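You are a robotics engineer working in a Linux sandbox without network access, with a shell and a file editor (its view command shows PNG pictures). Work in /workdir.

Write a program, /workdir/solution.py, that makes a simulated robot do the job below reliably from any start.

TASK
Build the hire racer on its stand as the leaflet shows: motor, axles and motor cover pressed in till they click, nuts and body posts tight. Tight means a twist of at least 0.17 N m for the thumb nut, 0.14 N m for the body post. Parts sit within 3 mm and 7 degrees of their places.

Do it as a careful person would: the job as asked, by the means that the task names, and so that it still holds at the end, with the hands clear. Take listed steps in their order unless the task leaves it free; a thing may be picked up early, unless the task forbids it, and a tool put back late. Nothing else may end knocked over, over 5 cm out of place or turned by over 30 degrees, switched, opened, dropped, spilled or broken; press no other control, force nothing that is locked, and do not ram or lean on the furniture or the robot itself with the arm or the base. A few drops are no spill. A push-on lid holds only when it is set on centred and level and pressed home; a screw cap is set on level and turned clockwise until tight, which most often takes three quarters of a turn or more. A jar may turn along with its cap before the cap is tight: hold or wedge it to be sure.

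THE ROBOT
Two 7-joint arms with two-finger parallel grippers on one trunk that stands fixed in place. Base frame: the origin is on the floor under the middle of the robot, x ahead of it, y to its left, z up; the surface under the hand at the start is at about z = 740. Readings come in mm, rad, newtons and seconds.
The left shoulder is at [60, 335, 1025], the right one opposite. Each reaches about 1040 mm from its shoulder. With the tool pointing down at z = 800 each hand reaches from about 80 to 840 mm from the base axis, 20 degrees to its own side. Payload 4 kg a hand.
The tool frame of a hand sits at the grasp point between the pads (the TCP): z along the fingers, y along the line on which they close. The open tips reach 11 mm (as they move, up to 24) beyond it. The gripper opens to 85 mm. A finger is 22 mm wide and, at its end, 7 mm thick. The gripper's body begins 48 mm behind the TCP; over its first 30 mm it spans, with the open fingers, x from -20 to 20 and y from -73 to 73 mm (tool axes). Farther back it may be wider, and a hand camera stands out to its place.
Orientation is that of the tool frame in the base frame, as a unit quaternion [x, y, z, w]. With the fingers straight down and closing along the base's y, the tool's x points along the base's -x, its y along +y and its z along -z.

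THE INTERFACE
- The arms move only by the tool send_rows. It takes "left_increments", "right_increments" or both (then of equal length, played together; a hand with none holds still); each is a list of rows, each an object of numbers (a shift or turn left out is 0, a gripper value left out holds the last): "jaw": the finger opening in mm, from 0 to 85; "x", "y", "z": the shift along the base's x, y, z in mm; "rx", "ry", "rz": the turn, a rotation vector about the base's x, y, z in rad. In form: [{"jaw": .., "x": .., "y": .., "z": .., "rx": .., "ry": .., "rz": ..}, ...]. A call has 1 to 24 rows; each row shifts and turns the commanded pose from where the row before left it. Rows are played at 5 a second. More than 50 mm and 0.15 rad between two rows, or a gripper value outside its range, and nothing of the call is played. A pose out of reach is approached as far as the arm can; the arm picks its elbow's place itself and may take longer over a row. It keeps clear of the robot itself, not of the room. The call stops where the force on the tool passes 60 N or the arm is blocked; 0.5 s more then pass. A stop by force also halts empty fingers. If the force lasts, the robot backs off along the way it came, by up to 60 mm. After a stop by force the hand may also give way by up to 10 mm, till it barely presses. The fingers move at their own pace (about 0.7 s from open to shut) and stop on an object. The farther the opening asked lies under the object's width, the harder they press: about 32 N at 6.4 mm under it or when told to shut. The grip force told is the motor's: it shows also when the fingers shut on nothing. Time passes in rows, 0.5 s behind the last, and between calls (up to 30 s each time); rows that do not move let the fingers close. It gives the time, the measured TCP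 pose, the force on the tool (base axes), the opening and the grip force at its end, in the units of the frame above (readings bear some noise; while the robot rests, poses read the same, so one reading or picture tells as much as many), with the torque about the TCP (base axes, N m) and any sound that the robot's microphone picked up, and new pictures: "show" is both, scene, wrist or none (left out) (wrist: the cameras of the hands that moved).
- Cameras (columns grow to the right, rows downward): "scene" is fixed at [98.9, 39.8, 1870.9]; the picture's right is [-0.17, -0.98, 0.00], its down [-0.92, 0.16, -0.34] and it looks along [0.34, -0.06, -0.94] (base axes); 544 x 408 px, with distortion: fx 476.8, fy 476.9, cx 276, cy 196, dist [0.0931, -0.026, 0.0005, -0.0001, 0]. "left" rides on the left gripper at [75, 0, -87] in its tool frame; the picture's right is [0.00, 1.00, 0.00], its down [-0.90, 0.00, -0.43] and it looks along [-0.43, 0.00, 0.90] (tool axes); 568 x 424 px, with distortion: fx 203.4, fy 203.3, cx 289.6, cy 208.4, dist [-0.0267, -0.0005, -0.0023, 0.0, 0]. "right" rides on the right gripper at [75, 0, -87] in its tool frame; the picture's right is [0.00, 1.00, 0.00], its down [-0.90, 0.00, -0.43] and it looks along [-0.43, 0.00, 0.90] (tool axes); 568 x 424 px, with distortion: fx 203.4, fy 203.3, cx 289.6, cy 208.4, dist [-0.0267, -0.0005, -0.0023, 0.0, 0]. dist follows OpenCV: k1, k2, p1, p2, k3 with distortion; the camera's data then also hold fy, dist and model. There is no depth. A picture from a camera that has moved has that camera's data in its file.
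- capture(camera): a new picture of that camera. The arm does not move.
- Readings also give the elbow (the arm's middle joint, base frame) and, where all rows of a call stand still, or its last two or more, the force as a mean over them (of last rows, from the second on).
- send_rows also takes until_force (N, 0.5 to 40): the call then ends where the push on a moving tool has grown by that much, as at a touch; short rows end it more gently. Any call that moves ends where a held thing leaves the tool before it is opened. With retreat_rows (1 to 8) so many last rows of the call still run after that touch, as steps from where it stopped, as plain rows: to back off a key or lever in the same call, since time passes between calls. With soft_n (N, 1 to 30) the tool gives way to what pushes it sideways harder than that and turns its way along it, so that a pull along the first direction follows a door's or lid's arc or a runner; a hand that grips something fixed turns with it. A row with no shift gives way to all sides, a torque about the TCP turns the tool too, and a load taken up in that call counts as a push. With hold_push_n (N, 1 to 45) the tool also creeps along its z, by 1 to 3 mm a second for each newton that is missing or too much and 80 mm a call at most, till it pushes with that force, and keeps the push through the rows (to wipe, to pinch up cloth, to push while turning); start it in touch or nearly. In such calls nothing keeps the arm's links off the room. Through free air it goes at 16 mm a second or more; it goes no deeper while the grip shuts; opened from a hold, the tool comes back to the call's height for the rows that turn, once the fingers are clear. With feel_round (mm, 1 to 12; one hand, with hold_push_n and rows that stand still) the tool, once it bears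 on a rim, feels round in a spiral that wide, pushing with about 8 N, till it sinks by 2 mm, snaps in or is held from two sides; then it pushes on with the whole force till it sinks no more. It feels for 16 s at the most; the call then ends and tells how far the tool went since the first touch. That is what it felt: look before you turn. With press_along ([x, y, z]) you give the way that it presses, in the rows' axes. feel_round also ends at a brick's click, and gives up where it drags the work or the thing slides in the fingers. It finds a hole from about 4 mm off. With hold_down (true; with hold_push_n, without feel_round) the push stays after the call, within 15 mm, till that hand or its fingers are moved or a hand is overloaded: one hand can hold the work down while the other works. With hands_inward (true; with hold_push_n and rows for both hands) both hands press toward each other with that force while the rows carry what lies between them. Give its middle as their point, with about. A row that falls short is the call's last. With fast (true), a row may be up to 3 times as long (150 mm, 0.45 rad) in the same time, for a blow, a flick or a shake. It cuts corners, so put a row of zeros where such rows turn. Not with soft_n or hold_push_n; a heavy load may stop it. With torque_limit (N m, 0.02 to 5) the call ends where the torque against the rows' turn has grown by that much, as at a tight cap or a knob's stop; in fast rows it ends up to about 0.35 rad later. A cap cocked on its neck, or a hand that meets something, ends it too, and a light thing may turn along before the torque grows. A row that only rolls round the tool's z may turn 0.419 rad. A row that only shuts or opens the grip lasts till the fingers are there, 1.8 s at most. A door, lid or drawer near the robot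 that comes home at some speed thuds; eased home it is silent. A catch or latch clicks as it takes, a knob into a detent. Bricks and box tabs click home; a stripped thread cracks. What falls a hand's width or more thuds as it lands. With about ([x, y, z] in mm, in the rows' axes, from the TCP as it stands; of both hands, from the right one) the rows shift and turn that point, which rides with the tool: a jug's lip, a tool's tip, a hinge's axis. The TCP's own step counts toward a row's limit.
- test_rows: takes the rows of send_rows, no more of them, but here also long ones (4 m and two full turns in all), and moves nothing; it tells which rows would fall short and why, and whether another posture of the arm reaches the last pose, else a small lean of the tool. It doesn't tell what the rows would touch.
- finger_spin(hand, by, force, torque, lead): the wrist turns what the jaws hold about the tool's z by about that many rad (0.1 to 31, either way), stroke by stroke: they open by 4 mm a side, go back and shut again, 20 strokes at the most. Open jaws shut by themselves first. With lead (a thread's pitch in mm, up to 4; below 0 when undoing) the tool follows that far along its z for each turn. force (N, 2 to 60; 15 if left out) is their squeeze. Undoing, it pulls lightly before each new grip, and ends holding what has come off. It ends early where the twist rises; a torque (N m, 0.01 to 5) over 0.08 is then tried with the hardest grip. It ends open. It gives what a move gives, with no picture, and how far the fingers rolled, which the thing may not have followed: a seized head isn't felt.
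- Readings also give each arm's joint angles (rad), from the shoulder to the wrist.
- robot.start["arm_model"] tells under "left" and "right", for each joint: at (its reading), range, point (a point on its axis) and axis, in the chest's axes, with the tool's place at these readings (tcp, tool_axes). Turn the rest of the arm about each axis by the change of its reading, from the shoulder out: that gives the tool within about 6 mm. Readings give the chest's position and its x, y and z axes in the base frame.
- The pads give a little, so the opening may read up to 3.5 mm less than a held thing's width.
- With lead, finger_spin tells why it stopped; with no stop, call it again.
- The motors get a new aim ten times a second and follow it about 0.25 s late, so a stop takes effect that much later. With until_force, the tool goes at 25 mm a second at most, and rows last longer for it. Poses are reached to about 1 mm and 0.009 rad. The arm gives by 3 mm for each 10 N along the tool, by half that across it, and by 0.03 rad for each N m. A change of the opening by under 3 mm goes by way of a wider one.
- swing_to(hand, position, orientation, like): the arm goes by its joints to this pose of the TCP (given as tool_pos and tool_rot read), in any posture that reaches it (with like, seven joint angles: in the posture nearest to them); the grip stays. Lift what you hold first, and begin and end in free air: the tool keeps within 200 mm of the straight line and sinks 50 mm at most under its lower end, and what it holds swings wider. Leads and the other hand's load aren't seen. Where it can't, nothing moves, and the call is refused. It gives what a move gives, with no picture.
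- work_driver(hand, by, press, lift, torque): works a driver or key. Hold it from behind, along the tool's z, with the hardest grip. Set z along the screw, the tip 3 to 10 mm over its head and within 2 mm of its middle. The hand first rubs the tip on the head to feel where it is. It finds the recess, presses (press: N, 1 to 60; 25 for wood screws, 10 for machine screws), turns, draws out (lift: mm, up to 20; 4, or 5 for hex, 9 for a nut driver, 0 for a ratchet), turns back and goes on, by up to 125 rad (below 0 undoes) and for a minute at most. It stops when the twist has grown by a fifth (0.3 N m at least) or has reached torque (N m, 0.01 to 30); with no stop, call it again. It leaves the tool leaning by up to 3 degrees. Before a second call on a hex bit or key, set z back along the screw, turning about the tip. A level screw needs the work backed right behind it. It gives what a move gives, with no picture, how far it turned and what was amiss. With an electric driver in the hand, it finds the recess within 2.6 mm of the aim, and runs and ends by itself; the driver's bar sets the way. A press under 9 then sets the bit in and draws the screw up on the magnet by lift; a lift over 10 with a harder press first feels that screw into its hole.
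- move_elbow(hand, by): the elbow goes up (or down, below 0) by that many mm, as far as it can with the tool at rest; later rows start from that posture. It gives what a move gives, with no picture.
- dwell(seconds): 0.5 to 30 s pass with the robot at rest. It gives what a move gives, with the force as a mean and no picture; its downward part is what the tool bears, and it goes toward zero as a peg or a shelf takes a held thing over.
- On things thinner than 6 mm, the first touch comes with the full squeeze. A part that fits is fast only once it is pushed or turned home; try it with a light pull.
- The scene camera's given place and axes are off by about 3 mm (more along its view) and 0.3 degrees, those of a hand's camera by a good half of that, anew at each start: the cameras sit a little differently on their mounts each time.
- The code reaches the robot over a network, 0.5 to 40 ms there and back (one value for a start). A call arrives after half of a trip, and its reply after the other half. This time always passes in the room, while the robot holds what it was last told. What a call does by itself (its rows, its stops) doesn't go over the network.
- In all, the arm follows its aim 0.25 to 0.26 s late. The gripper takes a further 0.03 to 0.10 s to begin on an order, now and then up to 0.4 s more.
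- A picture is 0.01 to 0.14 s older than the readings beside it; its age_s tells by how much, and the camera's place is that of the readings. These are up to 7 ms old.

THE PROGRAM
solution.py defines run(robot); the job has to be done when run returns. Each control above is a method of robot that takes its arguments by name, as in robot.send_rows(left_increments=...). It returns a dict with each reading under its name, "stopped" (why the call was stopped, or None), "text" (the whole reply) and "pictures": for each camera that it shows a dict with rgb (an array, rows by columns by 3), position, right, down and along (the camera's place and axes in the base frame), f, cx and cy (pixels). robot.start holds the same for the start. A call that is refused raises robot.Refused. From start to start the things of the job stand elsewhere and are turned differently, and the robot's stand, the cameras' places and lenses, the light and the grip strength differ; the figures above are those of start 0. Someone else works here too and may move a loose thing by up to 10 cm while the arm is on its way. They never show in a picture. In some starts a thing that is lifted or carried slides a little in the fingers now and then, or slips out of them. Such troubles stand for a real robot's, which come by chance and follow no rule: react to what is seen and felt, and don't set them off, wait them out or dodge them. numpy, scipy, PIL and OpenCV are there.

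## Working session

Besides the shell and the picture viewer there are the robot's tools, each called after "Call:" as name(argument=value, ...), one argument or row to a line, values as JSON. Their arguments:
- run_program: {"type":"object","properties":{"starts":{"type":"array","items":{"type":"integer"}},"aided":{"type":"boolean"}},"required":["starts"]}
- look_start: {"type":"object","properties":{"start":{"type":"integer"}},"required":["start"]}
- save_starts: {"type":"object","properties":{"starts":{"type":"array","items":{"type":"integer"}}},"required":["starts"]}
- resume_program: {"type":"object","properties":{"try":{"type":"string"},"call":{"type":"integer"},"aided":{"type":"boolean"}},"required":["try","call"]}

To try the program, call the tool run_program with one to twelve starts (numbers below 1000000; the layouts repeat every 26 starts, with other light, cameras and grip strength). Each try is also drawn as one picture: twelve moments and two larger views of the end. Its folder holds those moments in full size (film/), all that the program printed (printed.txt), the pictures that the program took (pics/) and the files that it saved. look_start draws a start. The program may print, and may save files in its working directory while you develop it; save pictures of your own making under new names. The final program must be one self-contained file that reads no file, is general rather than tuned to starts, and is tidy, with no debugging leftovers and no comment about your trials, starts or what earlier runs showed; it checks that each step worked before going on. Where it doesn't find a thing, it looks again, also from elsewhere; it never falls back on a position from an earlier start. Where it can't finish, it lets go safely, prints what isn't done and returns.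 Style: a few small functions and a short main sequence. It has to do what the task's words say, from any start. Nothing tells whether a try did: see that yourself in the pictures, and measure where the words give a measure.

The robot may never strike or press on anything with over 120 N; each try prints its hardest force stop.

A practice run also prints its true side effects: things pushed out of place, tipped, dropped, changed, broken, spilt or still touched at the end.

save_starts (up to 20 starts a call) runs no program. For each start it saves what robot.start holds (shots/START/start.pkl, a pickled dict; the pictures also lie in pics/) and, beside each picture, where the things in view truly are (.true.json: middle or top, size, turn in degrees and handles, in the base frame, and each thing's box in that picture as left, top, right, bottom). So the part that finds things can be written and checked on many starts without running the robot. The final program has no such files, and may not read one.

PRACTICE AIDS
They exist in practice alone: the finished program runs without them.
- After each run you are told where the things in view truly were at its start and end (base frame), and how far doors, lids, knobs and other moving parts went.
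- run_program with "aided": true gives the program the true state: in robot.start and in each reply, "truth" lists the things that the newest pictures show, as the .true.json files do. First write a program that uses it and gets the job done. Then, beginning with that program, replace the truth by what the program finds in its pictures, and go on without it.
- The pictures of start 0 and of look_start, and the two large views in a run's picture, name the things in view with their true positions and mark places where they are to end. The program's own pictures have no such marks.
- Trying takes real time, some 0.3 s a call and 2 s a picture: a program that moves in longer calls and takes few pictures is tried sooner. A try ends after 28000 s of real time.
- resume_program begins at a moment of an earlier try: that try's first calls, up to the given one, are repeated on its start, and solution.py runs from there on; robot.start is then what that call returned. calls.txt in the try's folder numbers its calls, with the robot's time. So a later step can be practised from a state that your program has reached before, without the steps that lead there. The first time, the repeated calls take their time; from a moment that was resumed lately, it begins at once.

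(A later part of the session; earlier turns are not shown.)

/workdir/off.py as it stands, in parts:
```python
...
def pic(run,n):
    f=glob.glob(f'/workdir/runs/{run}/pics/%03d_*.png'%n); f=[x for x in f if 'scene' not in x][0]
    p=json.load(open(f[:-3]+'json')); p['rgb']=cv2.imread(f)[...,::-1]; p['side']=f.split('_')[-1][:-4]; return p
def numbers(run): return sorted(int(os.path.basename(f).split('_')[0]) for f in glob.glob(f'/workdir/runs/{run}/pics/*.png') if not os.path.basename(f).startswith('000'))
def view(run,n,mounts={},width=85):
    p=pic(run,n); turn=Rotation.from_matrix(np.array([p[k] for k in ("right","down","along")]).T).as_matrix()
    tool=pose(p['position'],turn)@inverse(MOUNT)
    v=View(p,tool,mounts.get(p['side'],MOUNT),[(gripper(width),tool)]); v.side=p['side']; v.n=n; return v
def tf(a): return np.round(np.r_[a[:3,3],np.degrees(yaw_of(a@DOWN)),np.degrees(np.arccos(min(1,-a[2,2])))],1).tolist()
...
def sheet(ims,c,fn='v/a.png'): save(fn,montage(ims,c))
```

View /workdir/runs/030_start304/film.png

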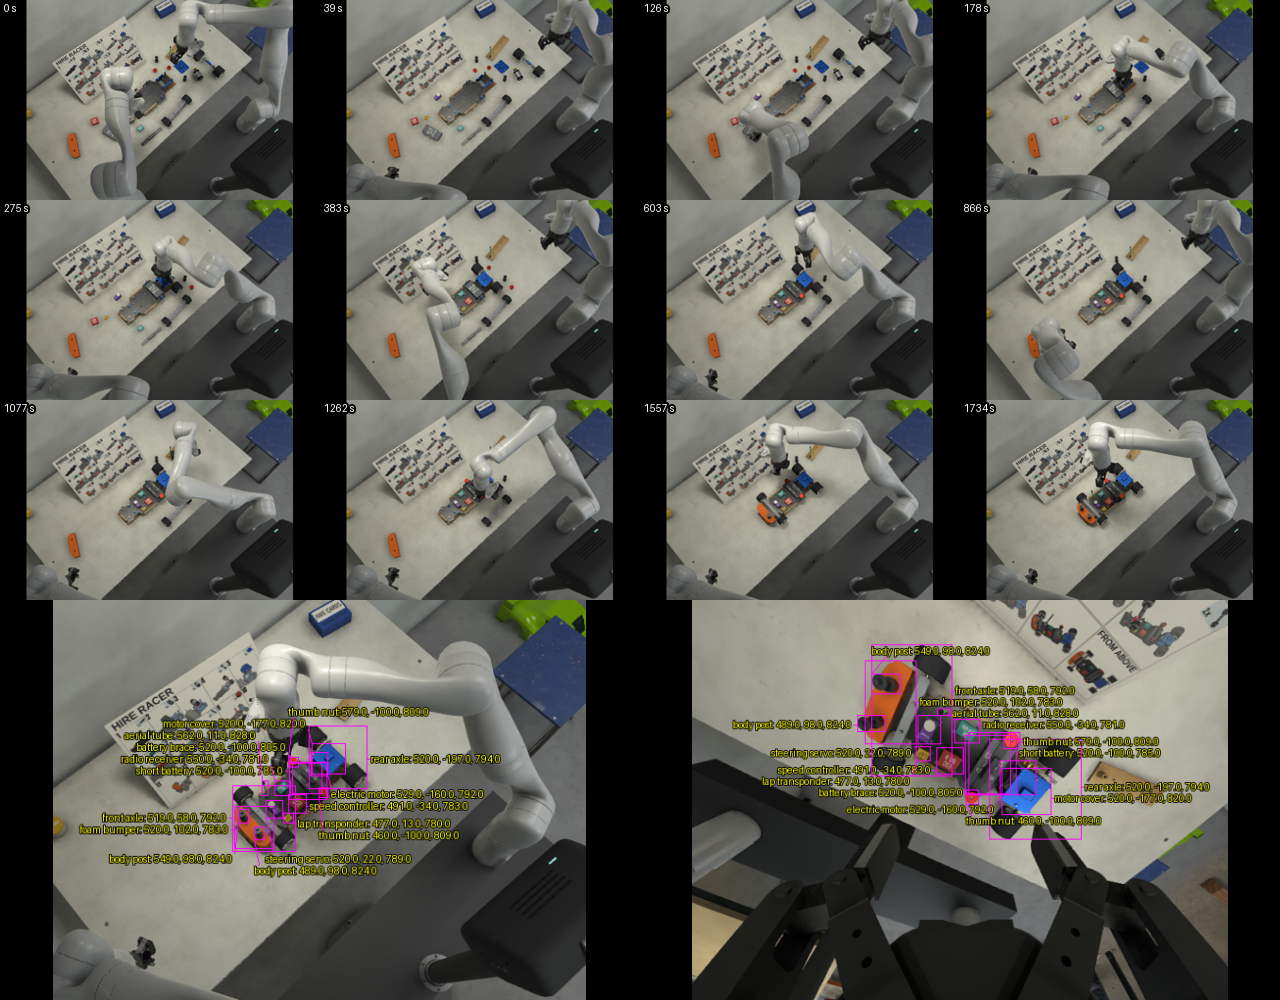

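Call:
run_program(
  starts=[308,309,310,311],
)

```text
start 308: the program ran to its end; ended at 1339 s after 904 calls; force stops 0; side effects: none; picture: runs/031_start308/film.png
truly, at the start (base frame, mm): short battery middle [430.0, 457.0, 752.0], turned -11.0 degrees; steering servo middle [285.0, 384.0, 756.0], turned 10.0 degrees; speed controller middle [436.0, 181.0, 750.0], turned 178.0 degrees; radio receiver middle [308.0, 51.0, 748.0], turned 86.0 degrees; lap transponder middle [518.0, 227.0, 747.0], turned 170.0 degrees; battery brace middle [315.0, 207.0, 747.0], turned 15.0 degrees; foam bumper middle [572.0, 279.0, 750.0], turned -91.0 degrees; aerial tube middle [528.0, -334.0, 803.0], turned -96.0 degrees; electric motor middle [354.0, -266.0, 758.0], turned -64.0 degrees; rear axle middle [352.0, -419.0, 768.0], turned -62.0 degrees; front axle middle [277.0, -100.0, 766.0], turned -19.0 degrees; motor cover middle [529.0, -81.0, 748.0], turned -162.0 degrees; thumb nut middle [612.0, -497.0, 747.0], turned 41.0 degrees; thumb nut middle [505.0, -243.0, 747.0], turned -134.0 degrees; body post middle [578.0, -199.0, 771.0], turned 74.0 degrees; body post middle [641.0, -266.0, 771.0], turned -11.0 degrees
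truly, at the end (base frame, mm): short battery middle [420.0, -100.0, 785.0], turned -90.0 degrees; steering servo middle [420.0, 22.0, 789.0], turned -90.0 degrees; speed controller middle [391.0, -34.0, 783.0], turned 90.0 degrees; radio receiver middle [451.0, -34.0, 781.0], turned -90.0 degrees; lap transponder middle [377.0, 12.0, 780.0], turned 90.0 degrees; battery brace middle [420.0, -101.0, 805.0], turned 0.0 degrees; foam bumper middle [422.0, 101.0, 783.0], turned 179.0 degrees; aerial tube middle [463.0, 7.0, 828.0], turned -60.0 degrees; electric motor middle [429.0, -160.0, 792.0], turned -90.0 degrees; rear axle middle [419.0, -197.0, 794.0], turned -90.0 degrees; front axle middle [421.0, 58.0, 792.0], turned -90.0 degrees; motor cover middle [419.0, -177.0, 820.0], turned -90.0 degrees; thumb nut middle [479.0, -101.0, 809.0], turned -55.0 degrees; thumb nut middle [360.0, -100.0, 809.0], turned -178.0 degrees; body post middle [451.0, 98.0, 824.0], turned -29.0 degrees; body post middle [391.0, 98.0, 824.0], turned -62.0 degrees
the thumb nut has shifted in the fingers; trying again
the body post has shifted in the fingers; trying again
the racer is built

start 309: the program ran to its end; ended at 1281 s after 824 calls; force stops 0; side effects: none; picture: runs/031_start309/film.png
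truly, at the start (base frame, mm): short battery middle [622.0, 161.0, 752.0], turned 134.0 degrees; steering servo middle [475.0, 278.0, 756.0], turned -91.0 degrees; speed controller middle [358.0, 350.0, 750.0], turned -94.0 degrees; radio receiver middle [430.0, 496.0, 748.0], turned 166.0 degrees; lap transponder middle [321.0, 184.0, 747.0], turned 5.0 degrees; battery brace middle [397.0, 176.0, 747.0], turned 89.0 degrees; foam bumper middle [589.0, 298.0, 750.0], turned -147.0 degrees; aerial tube middle [609.0, -173.0, 803.0], turned -90.0 degrees; electric motor middle [403.0, -239.0, 758.0], turned -59.0 degrees; rear axle middle [447.0, -366.0, 768.0], turned -104.0 degrees; front axle middle [361.0, -83.0, 766.0], turned 0.0 degrees; motor cover middle [498.0, -233.0, 748.0], turned -93.0 degrees; thumb nut middle [652.0, -90.0, 747.0], turned -179.0 degrees; thumb nut middle [426.0, -74.0, 747.0], turned -73.0 degrees; body post middle [719.0, -222.0, 771.0], turned 116.0 degrees; body post middle [594.0, -415.0, 771.0], turned 56.0 degrees
truly, at the end (base frame, mm): short battery middle [520.0, 0.0, 785.0], turned -90.0 degrees; steering servo middle [520.0, 122.0, 789.0], turned -90.0 degrees; speed controller middle [491.0, 66.0, 783.0], turned -90.0 degrees; radio receiver middle [551.0, 66.0, 781.0], turned 90.0 degrees; lap transponder middle [476.0, 112.0, 780.0], turned 90.0 degrees; battery brace middle [521.0, -1.0, 805.0], turned 0.0 degrees; foam bumper middle [519.0, 200.0, 783.0], turned -180.0 degrees; aerial tube middle [563.0, 110.0, 828.0], turned -60.0 degrees; electric motor middle [529.0, -60.0, 792.0], turned -89.0 degrees; rear axle middle [521.0, -97.0, 794.0], turned -90.0 degrees; front axle middle [519.0, 158.0, 792.0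], turned 90.0 degrees; motor cover middle [521.0, -77.0, 820.0], turned -90.0 degrees; thumb nut middle [461.0, 0.0, 809.0], turned 143.0 degrees; thumb nut middle [580.0, 0.0, 809.0], turned -111.0 degrees; body post middle [489.0, 198.0, 824.0], turned 60.0 degrees; body post middle [549.0, 198.0, 824.0], turned 5.0 degrees
the thumb nut has shifted in the fingers; trying again
the racer is built

start 310: the program ran to its end; ended at 1490 s after 928 calls; force stops 0; side effects: none; picture: runs/031_start310/film.png
truly, at the start (base frame, mm): short battery middle [792.0, 335.0, 752.0], turned -3.0 degrees; steering servo middle [624.0, 543.0, 756.0], turned -4.0 degrees; speed controller middle [497.0, 513.0, 750.0], turned -17.0 degrees; radio receiver middle [547.0, 284.0, 748.0], turned -16.0 degrees; lap transponder middle [474.0, 319.0, 747.0], turned 142.0 degrees; battery brace middle [656.0, 138.0, 747.0], turned -95.0 degrees; foam bumper middle [615.0, 376.0, 750.0], turned -2.0 degrees; aerial tube middle [740.0, -177.0, 803.0], turned -92.0 degrees; electric motor middle [459.0, -202.0, 758.0], turned -94.0 degrees; rear axle middle [500.0, -331.0, 768.0], turned -90.0 degrees; front axle middle [445.0, -11.0, 766.0], turned 5.0 degrees; motor cover middle [641.0, -190.0, 748.0], turned 116.0 degrees; thumb nut middle [692.0, -36.0, 747.0], turned -145.0 degrees; thumb nut middle [648.0, -394.0, 747.0], turned -173.0 degrees; body post middle [464.0, -262.0, 771.0], turned -58.0 degrees; body post middle [399.0, -396.0, 771.0], turned 73.0 degrees
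truly, at the end (base frame, mm): short battery middle [569.0, 0.0, 785.0], turned -91.0 degrees; steering servo middle [570.0, 122.0, 789.0], turned -90.0 degrees; speed controller middle [541.0, 67.0, 783.0], turned -90.0 degrees; radio receiver middle [600.0, 66.0, 781.0], turned -91.0 degrees; lap transponder middle [527.0, 113.0, 780.0], turned 89.0 degrees; battery brace middle [570.0, 0.0, 805.0], turned -1.0 degrees; foam bumper middle [572.0, 201.0, 783.0], turned 179.0 degrees; aerial tube middle [613.0, 110.0, 828.0], turned -60.0 degrees; electric motor middle [577.0, -60.0, 792.0], turned -91.0 degrees; rear axle middle [568.0, -97.0, 794.0], turned -90.0 degrees; front axle middle [571.0, 158.0, 792.0], turned -91.0 degrees; motor cover middle [568.0, -77.0, 820.0], turned 90.0 degrees; thumb nut middle [510.0, 1.0, 809.0], turned 85.0 degrees; thumb nut middle [629.0, -1.0, 809.0], turned 91.0 degrees; body post middle [601.0, 198.0, 824.0], turned -163.0 degrees; body post middle [541.0, 198.0, 824.0], turned 12.0 degrees
the racer is built

start 311: the program ran to its end; ended at 1509 s after 929 calls; force stops 0; side effects: none; picture: runs/031_start311/film.png
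truly, at the start (base frame, mm): short battery middle [642.0, 393.0, 752.0], turned 128.0 degrees; steering servo middle [354.0, 300.0, 756.0], turned 26.0 degrees; speed controller middle [598.0, 553.0, 750.0], turned 157.0 degrees; radio receiver middle [427.0, 354.0, 748.0], turned 47.0 degrees; lap transponder middle [422.0, -6.0, 747.0], turned 101.0 degrees; battery brace middle [469.0, 248.0, 747.0], turned 55.0 degrees; foam bumper middle [440.0, 530.0, 750.0], turned -87.0 degrees; aerial tube middle [634.0, -135.0, 803.0], turned -88.0 degrees; electric motor middle [528.0, -244.0, 758.0], turned -66.0 degrees; rear axle middle [455.0, -353.0, 768.0], turned -93.0 degrees; front axle middle [340.0, -61.0, 766.0], turned -3.0 degrees; motor cover middle [646.0, -34.0, 748.0], turned -100.0 degrees; thumb nut middle [332.0, -427.0, 747.0], turned 61.0 degrees; thumb nut middle [713.0, -158.0, 747.0], turned -39.0 degrees; body post middle [412.0, -109.0, 771.0], turned 91.0 degrees; body post middle [726.0, -292.0, 771.0], turned 13.0 degrees
truly, at the end (base frame, mm): short battery middle [520.0, -1.0, 785.0], turned 90.0 degrees; steering servo middle [520.0, 121.0, 789.0], turned -90.0 degrees; speed controller middle [491.0, 66.0, 783.0], turned 90.0 degrees; radio receiver middle [550.0, 65.0, 784.0], turned 90.0 degrees; lap transponder middle [477.0, 112.0, 780.0], turned -90.0 degrees; battery brace middle [521.0, -1.0, 805.0], turned 180.0 degrees; foam bumper middle [522.0, 201.0, 783.0], turned 179.0 degrees; aerial tube middle [563.0, 109.0, 828.0], turned -61.0 degrees; electric motor middle [528.0, -60.0, 792.0], turned -90.0 degrees; rear axle middle [519.0, -97.0, 794.0], turned -90.0 degrees; front axle middle [521.0, 158.0, 792.0],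 turned 90.0 degrees; motor cover middle [519.0, -77.0, 820.0], turned -91.0 degrees; thumb nut middle [460.0, 0.0, 809.0], turned -21.0 degrees; thumb nut middle [579.0, -1.0, 809.0], turned -143.0 degrees; body post middle [551.0, 197.0, 824.0], turned 46.0 degrees; body post middle [491.0, 198.0, 824.0], turned -24.0 degrees
the speed controller won't go in; trying again
the racer is built
```

```bash
cd /workdir; ls runs/031_start311; ls runs/031_start311/film; cat runs/031_start311/printed.txt; ls runs/031_start311/pics | wc -l; head -c 1500 runs/031_start311/calls.txt; cat off.py; cat mt.py
```

```text
calls.txt
film
film.png
pics
printed.txt
solution.py
00_0s.png
01_38s.png
02_117s.png
03_165s.png
04_229s.png
05_368s.png
06_507s.png
07_772s.png
08_903s.png
09_1059s.png
10_1309s.png
11_1509s.png
the speed controller won't go in; trying again
the racer is built
246
1 2.9 s swing_to
2 6.1 s swing_to
3 6.8 s send_rows
4 7.7 s send_rows
5 7.7 s capture
6 9.8 s send_rows
7 10.7 s send_rows
8 10.7 s capture
9 12.6 s send_rows
10 13.5 s send_rows
11 13.5 s capture
12 16.0 s send_rows
13 17.6 s send_rows
14 17.6 s capture
15 22.8 s send_rows
16 23.5 s send_rows
17 24.4 s send_rows
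18 24.4 s capture
19 26.5 s send_rows
20 27.4 s send_rows
21 27.4 s capture
22 29.2 s send_rows
23 30.1 s send_rows
24 30.1 s capture
25 31.9 s send_rows
26 32.8 s send_rows
27 32.8 s capture
28 37.9 s send_rows
29 47.8 s send_rows
30 53.1 s send_rows
31 53.8 s send_rows
32 54.7 s send_rows
33 54.7 s capture
34 57.5 s send_rows
35 58.2 s send_rows
36 59.1 s send_rows
37 59.1 s capture
38 62.2 s send_rows
39 63.1 s send_rows
40 63.1 s capture
41 65.8 s send_rows
42 66.7 s send_rows
43 66.7 s capture
44 73.7 s send_rows
45 74.4 s send_rows
46 79.5 s send_rows
47 80.4 s send_rows
48 80.5 s capture
49 83.0 s send_rows
50 83.9 s send_rows
51 83.9 s capture
52 87.0 s send_rows
53 87.9 s send_rows
54 87.9 s capture
55 90.7 s send_rows
56 91.6 s send_rows
57 91.6 s capture
58 117.4 s send_rows
59 118.3 s send_rows
60 118.3 s capture
61 119.2 s send_rows
62 120.0 s send_rows
63 120.8 s send_rows
64 120.8 s capture
65 121.8 s send_rows
66 123.5 s send_rows
67 125.1 s send_rows
68 126.0 s send_rows
69 126.0 s capture
70 127.8 s send_rows
71 132.8 s send_rows
72 133.5 s send_rows
73 134.4 s send_rows
74 134.4 s capture
75 135.6 s send_rows
76 136.3 s send_rows
77 139.1 s send_rofrom dev import *
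import json
def pic(run,n):
    f=glob.glob(f'/workdir/runs/{run}/pics/%03d_*.png'%n); f=[x for x in f if 'scene' not in x][0]
    p=json.load(open(f[:-3]+'json')); p['rgb']=cv2.imread(f)[...,::-1]; p['side']=f.split('_')[-1][:-4]; return p
def numbers(run): return sorted(int(os.path.basename(f).split('_')[0]) for f in glob.glob(f'/workdir/runs/{run}/pics/*.png') if not os.path.basename(f).startswith('000'))
def view(run,n,mounts={},width=85):
    p=pic(run,n); turn=Rotation.from_matrix(np.array([p[k] for k in ("right","down","along")]).T).as_matrix()
    tool=pose(p['position'],turn)@inverse(MOUNT)
    v=View(p,tool,mounts.get(p['side'],MOUNT),[(gripper(width),tool)]); v.side=p['side']; v.n=n; return v
def tf(a): return np.round(np.r_[a[:3,3],np.degrees(yaw_of(a@DOWN)),np.degrees(np.arccos(min(1,-a[2,2])))],1).tolist()
def calib(run,ns,car):
    views=[view(run,n) for n in ns]
    for reaches in ((5,3,2,1.5),(1.5,1.5)):
        car,share=fit(views,CHASSIS,car,(5,5,0,0,0,.05),[(STAND,car)],reaches,mount_slack=(2,2,2,.005,.005,.005))
        m=inverse(views[0].tool)@views[0].at
        print('calib',views[0].side,round(share,2),fmt(car),fmt(inverse(MOUNT)@m))
    return m,car
def sheet(ims,c,fn='v/a.png'): save(fn,montage(ims,c))
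import sys,cv2,numpy as np,os,glob
d='runs/'+sys.argv[1]+'/pics/'; ims=[]
z=float(os.environ.get('Z',0.8))
for n in sys.argv[2:]:
    f=glob.glob(d+'%03d_*.png'%int(n))[0]; im=cv2.imread(f); im=cv2.resize(im,None,fx=z,fy=z,interpolation=cv2.INTER_CUBIC); cv2.putText(im,n,(5,20),0,.7,(0,255,255),2); ims.append(im)
n=int(os.environ.get('C',3)); ims+=[ims[0]*0]*(-len(ims)%n)
cv2.imwrite('v/a.png',np.vstack([np.hstack(ims[i:i+n]) for i in range(0,len(ims),n)]))
```

View /workdir/runs/031_start311/film.png

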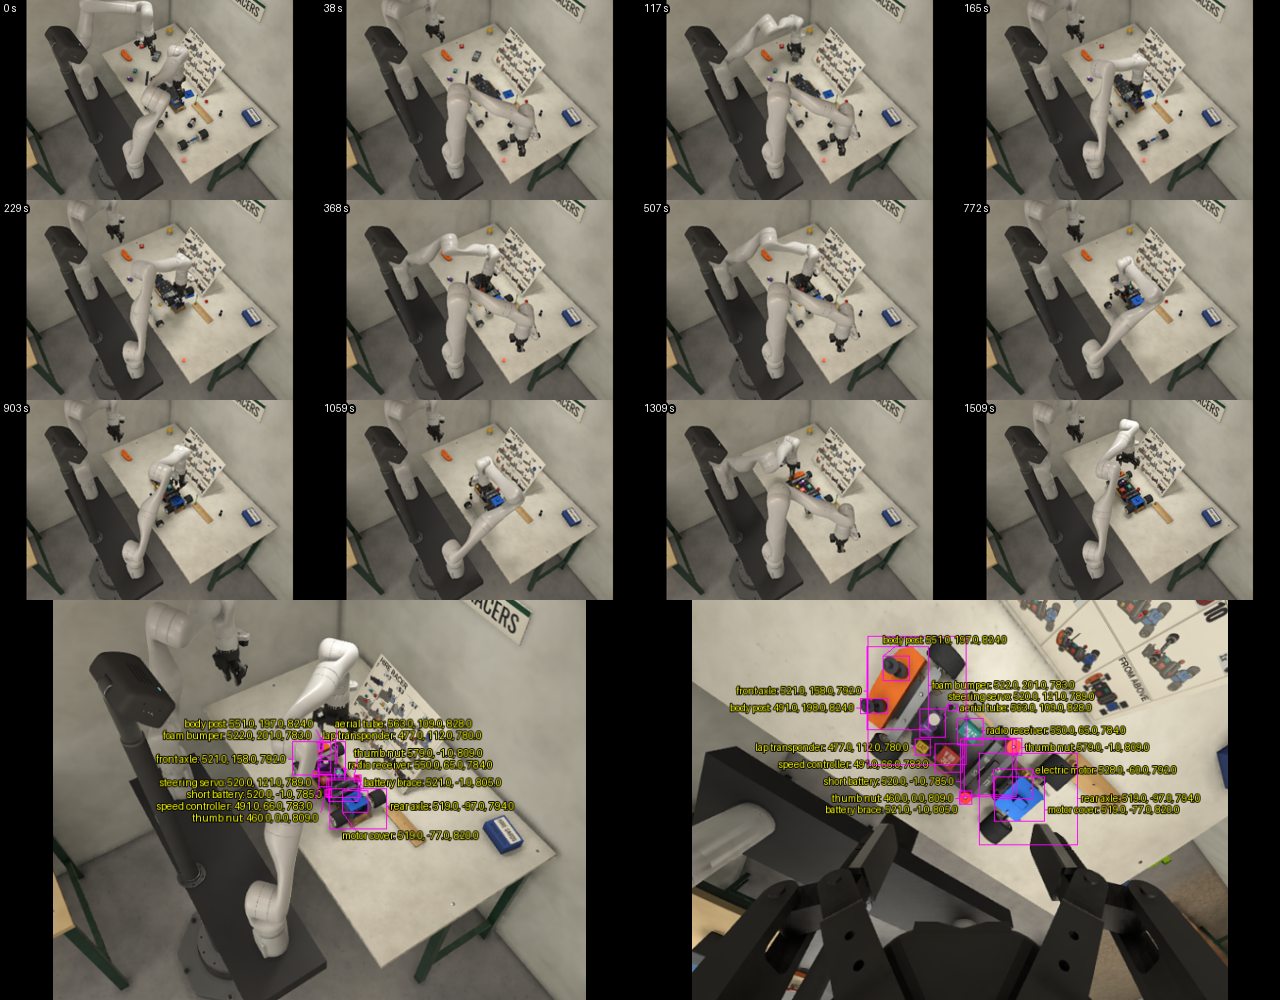

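```bash
cd /workdir; ./build.sh dev >/dev/null; cat > t25.py <<'EOF'
from off import *
run='031_start311'
calls=[l.split() for l in open(f'runs/{run}/calls.txt')]
caps=[c for c in calls if c[3]=='capture']
ns=numbers(run)
print(len(caps),len(ns))
for n,c in list(zip(ns,caps))[36:75]:
    v=view(run,n); print(n,c[0],c[1],v.side,tf(v.tool))
EOF
timeout 100 python3 t25.py; cp final_v2.py solution.py; sed -n 55,100p src/25_kit.py
```

```text
120 120
206 178 260.7 right [521.0, -78.1, 870.6, -89.7, 0.0]
219 190 279.7 left [369.0, 378.9, 837.5, 137.1, 0.0]
222 193 281.5 left [431.0, 375.1, 842.2, 137.1, 0.0]
229 199 287.4 left [426.7, 353.8, 772.4, 137.1, 0.0]
234 204 294.9 left [551.0, 67.1, 833.2, -180.0, 0.0]
244 213 305.0 left [467.8, 44.8, 858.3, -179.5, 15.6]
247 216 310.2 left [591.1, 488.7, 837.6, -112.9, 0.0]
250 219 312.0 left [575.0, 549.8, 840.8, -112.9, 0.0]
257 225 317.9 left [596.9, 552.4, 774.0, -112.9, 0.0]
262 230 326.9 left [490.3, 65.9, 835.5, -179.5, 0.0]
274 241 346.7 left [495.1, 66.1, 836.3, -180.0, 12.9]
287 253 373.8 left [495.6, 66.1, 836.9, -179.6, 13.0]
299 264 391.4 left [494.5, 65.0, 836.0, -179.5, 12.9]
311 275 410.8 left [494.5, 65.2, 836.8, -179.5, 12.6]
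324 287 437.8 left [494.6, 66.0, 837.3, -179.8, 12.6]
336 298 457.9 left [495.2, 67.2, 836.4, -180.0, 12.9]
349 310 485.1 left [494.6, 66.4, 836.4, -180.0, 13.0]
362 322 512.3 left [494.8, 65.4, 836.7, -179.7, 12.6]
375 334 539.4 left [494.4, 65.9, 836.5, -179.8, 12.7]
389 347 566.2 left [578.6, 300.3, 804.3, 179.7, 12.8]
396 354 573.1 left [514.9, 281.6, 837.2, 179.8, 0.0]
399 357 574.9 left [565.2, 321.8, 841.8, 179.8, 0.0]
405 363 581.0 left [576.3, 300.9, 772.3, 179.6, 0.1]
409 367 586.9 left [488.4, 63.8, 834.2, 179.6, 0.1]
420 377 598.1 left [429.1, 45.8, 869.9, -179.5, 0.0]
424 381 607.5 left [435.2, -21.8, 838.7, 18.5, 0.2]
427 384 609.2 left [423.7, 17.0, 839.0, 18.5, 0.2]
432 389 616.5 left [421.0, -5.1, 768.0, 11.4, 0.0]
438 395 623.4 left [375.1, 126.4, 798.6, 90.0, 0.2]
446 402 632.6 left [313.6, 105.5, 838.8, 179.9, 0.2]
449 405 634.4 left [364.9, 147.5, 843.1, 179.9, 0.3]
455 411 639.9 left [372.4, 126.1, 773.6, -178.7, 0.2]
461 417 647.3 left [475.2, 111.5, 835.1, -89.7, 0.2]
471 427 658.5 left [493.9, 52.8, 870.2, -90.0, 0.5]
475 430 661.3 left [398.9, 255.9, 842.0, -63.0, 0.2]
478 433 663.3 left [340.1, 281.5, 847.1, -62.9, 0.1]
484 439 668.7 left [353.5, 300.4, 776.0, -64.1, 0.0]
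489 444 676.0 left [517.3, 122.5, 837.5, -180.0, 0.0]
498 453 686.4 left [459.8, 101.7, 874.5, 180.0, 0.0]
def wheels(diameter, inner, outer):
    return [solid for s in SIDES for solid in (roller(diameter, s * inner, s * outer, TYRE),
                                               roller(40, s * (inner - 0.02), s * (outer + 0.02), (0.45, 0.45, 0.44)))]


CHASSIS = Shape(chassis_solids(), 2.0)
STAND = Shape([block(0, 0, 356, 86, 0, PLANK, WOOD)] + [block(32, s * 60.5, 88, 8, 0, DECK + 0.5, WOOD) for s in SIDES]
              + [block(s * 169.5, 0, 8, 48, PLANK, DECK - 0.5, WOOD) for s in SIDES], 2.0)
LEAN = np.radians(28)
LEAFLET = Shape([Solid(*(np.array([(0, y, 0), (305 * np.sin(LEAN), y, 305 * np.cos(LEAN)), (170, y, 0)])
                         for y in (-212, 212)), WHITE)], 4.0)

# period: the turn after which a part is the same; pinches: (closing line, width, point between the pads);
# catch: for a part that clicks, the height over its seat below which it lies in the mouth of its catch
Part = namedtuple("Part", "name shape period pinches catch")
ALONG, ACROSS = EX, EY


def part(name, period, solids, pinches=(), catch=None):
    return Part(name, Shape(solids), period, pinches, catch)


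JIG = part("chassis on its stand", WHOLE, STAND.solids + CHASSIS.solids)
SOCKET = pose((-78, 0, PLANK))
RACK = part("rack", WHOLE, [block(0, 0, 178, 48, 0, PLANK, WOOD), rod(0, 0, 13, 0, 18, (0.7, 0.56, 0.38)).moved(SOCKET)])
BATTERY = part("battery", HALF, casing(47, 96, 25, (0.50, 0.52, 0.57)), [(ALONG, 47, (0, y, 15)) for y in (0, 15, -15)])
MOTOR = part("motor", WHOLE,
             [roller(35.5, s * 16.3, s * 26, (0.18, 0.19, 0.24)) for s in SIDES]
             + [roller(35.4, -16.3, 16.3, STEEL), roller(4, -37.5, -26, GREY), roller(19, -44.5, -37.5, BRASS)],
             [(ALONG, 35.5, (0, y, -3)) for y in (0, -12, 10)], catch=24)
REAR_AXLE = part("rear axle", WHOLE,
                 wheels(55, 55.2, 98.5) + [roller(12, -13.8, 13.8, BLUE), roller(5.6, -55, 55, TYRE), roller(52.6, -44, -38, PALE)]
                 + [roller(12.5, s * 26.4, s * 31.8, STEEL) for s in SIDES] + [roller(16.5, s * 31.8, s * 34.6, BLUE) for s in SIDES],
                 [(ALONG, 12, (0, 0, -2))], catch=18.5)
COVER = part("motor cover", HALF,
             [prism(rounded(62, 71), 0, 3, BLUE), block(0, 0, 26, 14, 3, 16, BLUE)] + [hole(0, s * 29.3, 4.6, 3, GREY) for s in SIDES],
             [(ACROSS, 16, (0, 0, 9.5)), (ALONG, 26, (0, 0, 9.5))], catch=4.5)
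RECEIVER = part("receiver", HALF, casing(34, 24, 16, TEAL), [(ALONG, 34, (0, 0, 13.5)), (ACROSS, 24, (0, 0, 10))])
CONTROLLER = part("speed controller", HALF, casing(36, 32, 20, (0.92, 0.36, 0.35)), [(ALONG, 36, (0, 0, 14)), (ACROSS, 32, (0, 0, 14))])
TRANSPONDER = part("transponder", HALF, casing(21, 16, 15, YELLOW), [(ACROSS, 16, (0, 0, 13.5)), (ALONG, 21, (0, 0, 9))])
SERVO = part("servo", WHOLE, casing(20, 40, 26, PURPLE) + [rod(0, -9, 18.6, 28, 32, WHITE)],
             [(ALONG, 20, (0, 0, 17)), (ACROSS, 40, (0, 0, 17))])
BRACE = part("battery brace", HALF,
             [prism(rounded(18, 136), 0, 4, SLATE), block(0, 0, 12, 46, 4, 14, SLATE)] + [hole(0, s * 59.6, 6, 4, GREY) for s in SIDES],
             [(ALONG, 12, (0, y, 10)) for y in (0, 10, -10, 20, -20)] + [(ACROSS, 46, (0, 0, 10))])
NUT = part("thumb nut", ROUND, [rod(0, 0, 23.6, 3, 14, RED), rod(0, 0, 14, 0, 3, RED), hole(0, 0, 5.2, 14, (0.35, 0.05, 0.05))],
```

```bash
cd /workdir; cat > t26.py <<'EOF'
from off import *
run='031_start311'
ims=[]
for n in (229,234,244,257,262,274,405,409,420):
    im=np.ascontiguousarray(pic(run,n)['rgb'])
    c=im[130:330,190:390] if n not in (244,420) else im[40:330,145:435]
    c=cv2.resize(c,(460,460),interpolation=cv2.INTER_CUBIC); cv2.putText(c,str(n),(5,20),0,.7,(255,255,0),2); ims.append(c)
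sheet(ims,3)
EOF
timeout 100 python3 t26.py; grep -n "def as_seen" -A22 src/*.py | cut -d- -f3- ; grep -n "^def fit" -A48 src/20_vision.py
```

```text
src/20_vision.py:167:def as_seen(view, shape, at, others):
    """A copy of the shape with its marks where this picture shows its edges."""
    index, pixels, _, strength = match_edges(view, shape, at, others, 2.5)
    index, pixels, eye = index[strength > 0.3], pixels[strength > 0.3], view.at[:3, 3]
    seen = copy.copy(shape)
    seen.marks = np.full_like(shape.points, np.nan)
    if len(index):
        range_ = np.linalg.norm(apply(at, shape.points[index]) - eye, axis=1, keepdims=True)
        seen.marks[index] = apply(inverse(at), eye + view.rays(pixels) * range_)
    return seen
132:def fit(views, shape, at, slack, others=(), reaches=(5, 3, 2, 1.5), pivot=np.eye(4), mount_slack=(0,) * 6):
133-    """Move a shape till its edges lie on the pictures'; return its pose and the share of edges borne out.
134-
135-    slack is how far it may go along and round the axes of pivot, mount_slack the same for the views' camera.
136-    """
137-    slack = np.r_[slack, mount_slack]
138-    free = np.flatnonzero(slack)
139-    so_far, share = np.zeros(len(free)), 0.0
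140-
141-    def changes(step):
142-        twist = np.zeros(12)
143-        twist[free] = step * slack[free]
144-        return pivot @ pose(twist[:3], twist[3:6]) @ inverse(pivot), pose(twist[6:9], twist[9:])
145-
146-    for reach in reaches:
147-        matches = [match_edges(view, shape, at, others, reach) for view in views]
148-        strength = np.concatenate([np.zeros(0)] + [match[3] for match in matches])
149-        if (strength > 0.3).sum() < 8:
150-            return at, 0.0
151-
152-        def residuals(step):
153-            move, adjust = changes(step)
154-            return np.concatenate([
155-                ((view.project(apply(at @ move, shape.marks[index]), view.at @ adjust) - pixels) * normals).sum(1)
156-                for view, (index, pixels, normals, _) in zip(views, matches)]) * strength
157-
158-        step = solve(residuals, so_far, reach / 5)
159-        share = np.mean((strength > 0.3) & (np.abs(residuals(step)) < 0.9 * strength))
160-        move, adjust = changes(step)
161-        at, so_far = at @ move, so_far + step
162-        for view in views:
163-            view.at = view.at @ adjust
164-    return at, share
165-
166-
167-def as_seen(view, shape, at, others):
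168-    """A copy of the shape with its marks where this picture shows its edges."""
169-    index, pixels, _, strength = match_edges(view, shape, at, others, 2.5)
170-    index, pixels, eye = index[strength > 0.3], pixels[strength > 0.3], view.at[:3, 3]
171-    seen = copy.copy(shape)
172-    seen.marks = np.full_like(shape.points, np.nan)
173-    if len(index):
174-        range_ = np.linalg.norm(apply(at, shape.points[index]) - eye, axis=1, keepdims=True)
175-        seen.marks[index] = apply(inverse(at), eye + view.rays(pixels) * range_)
176-    return seen
```

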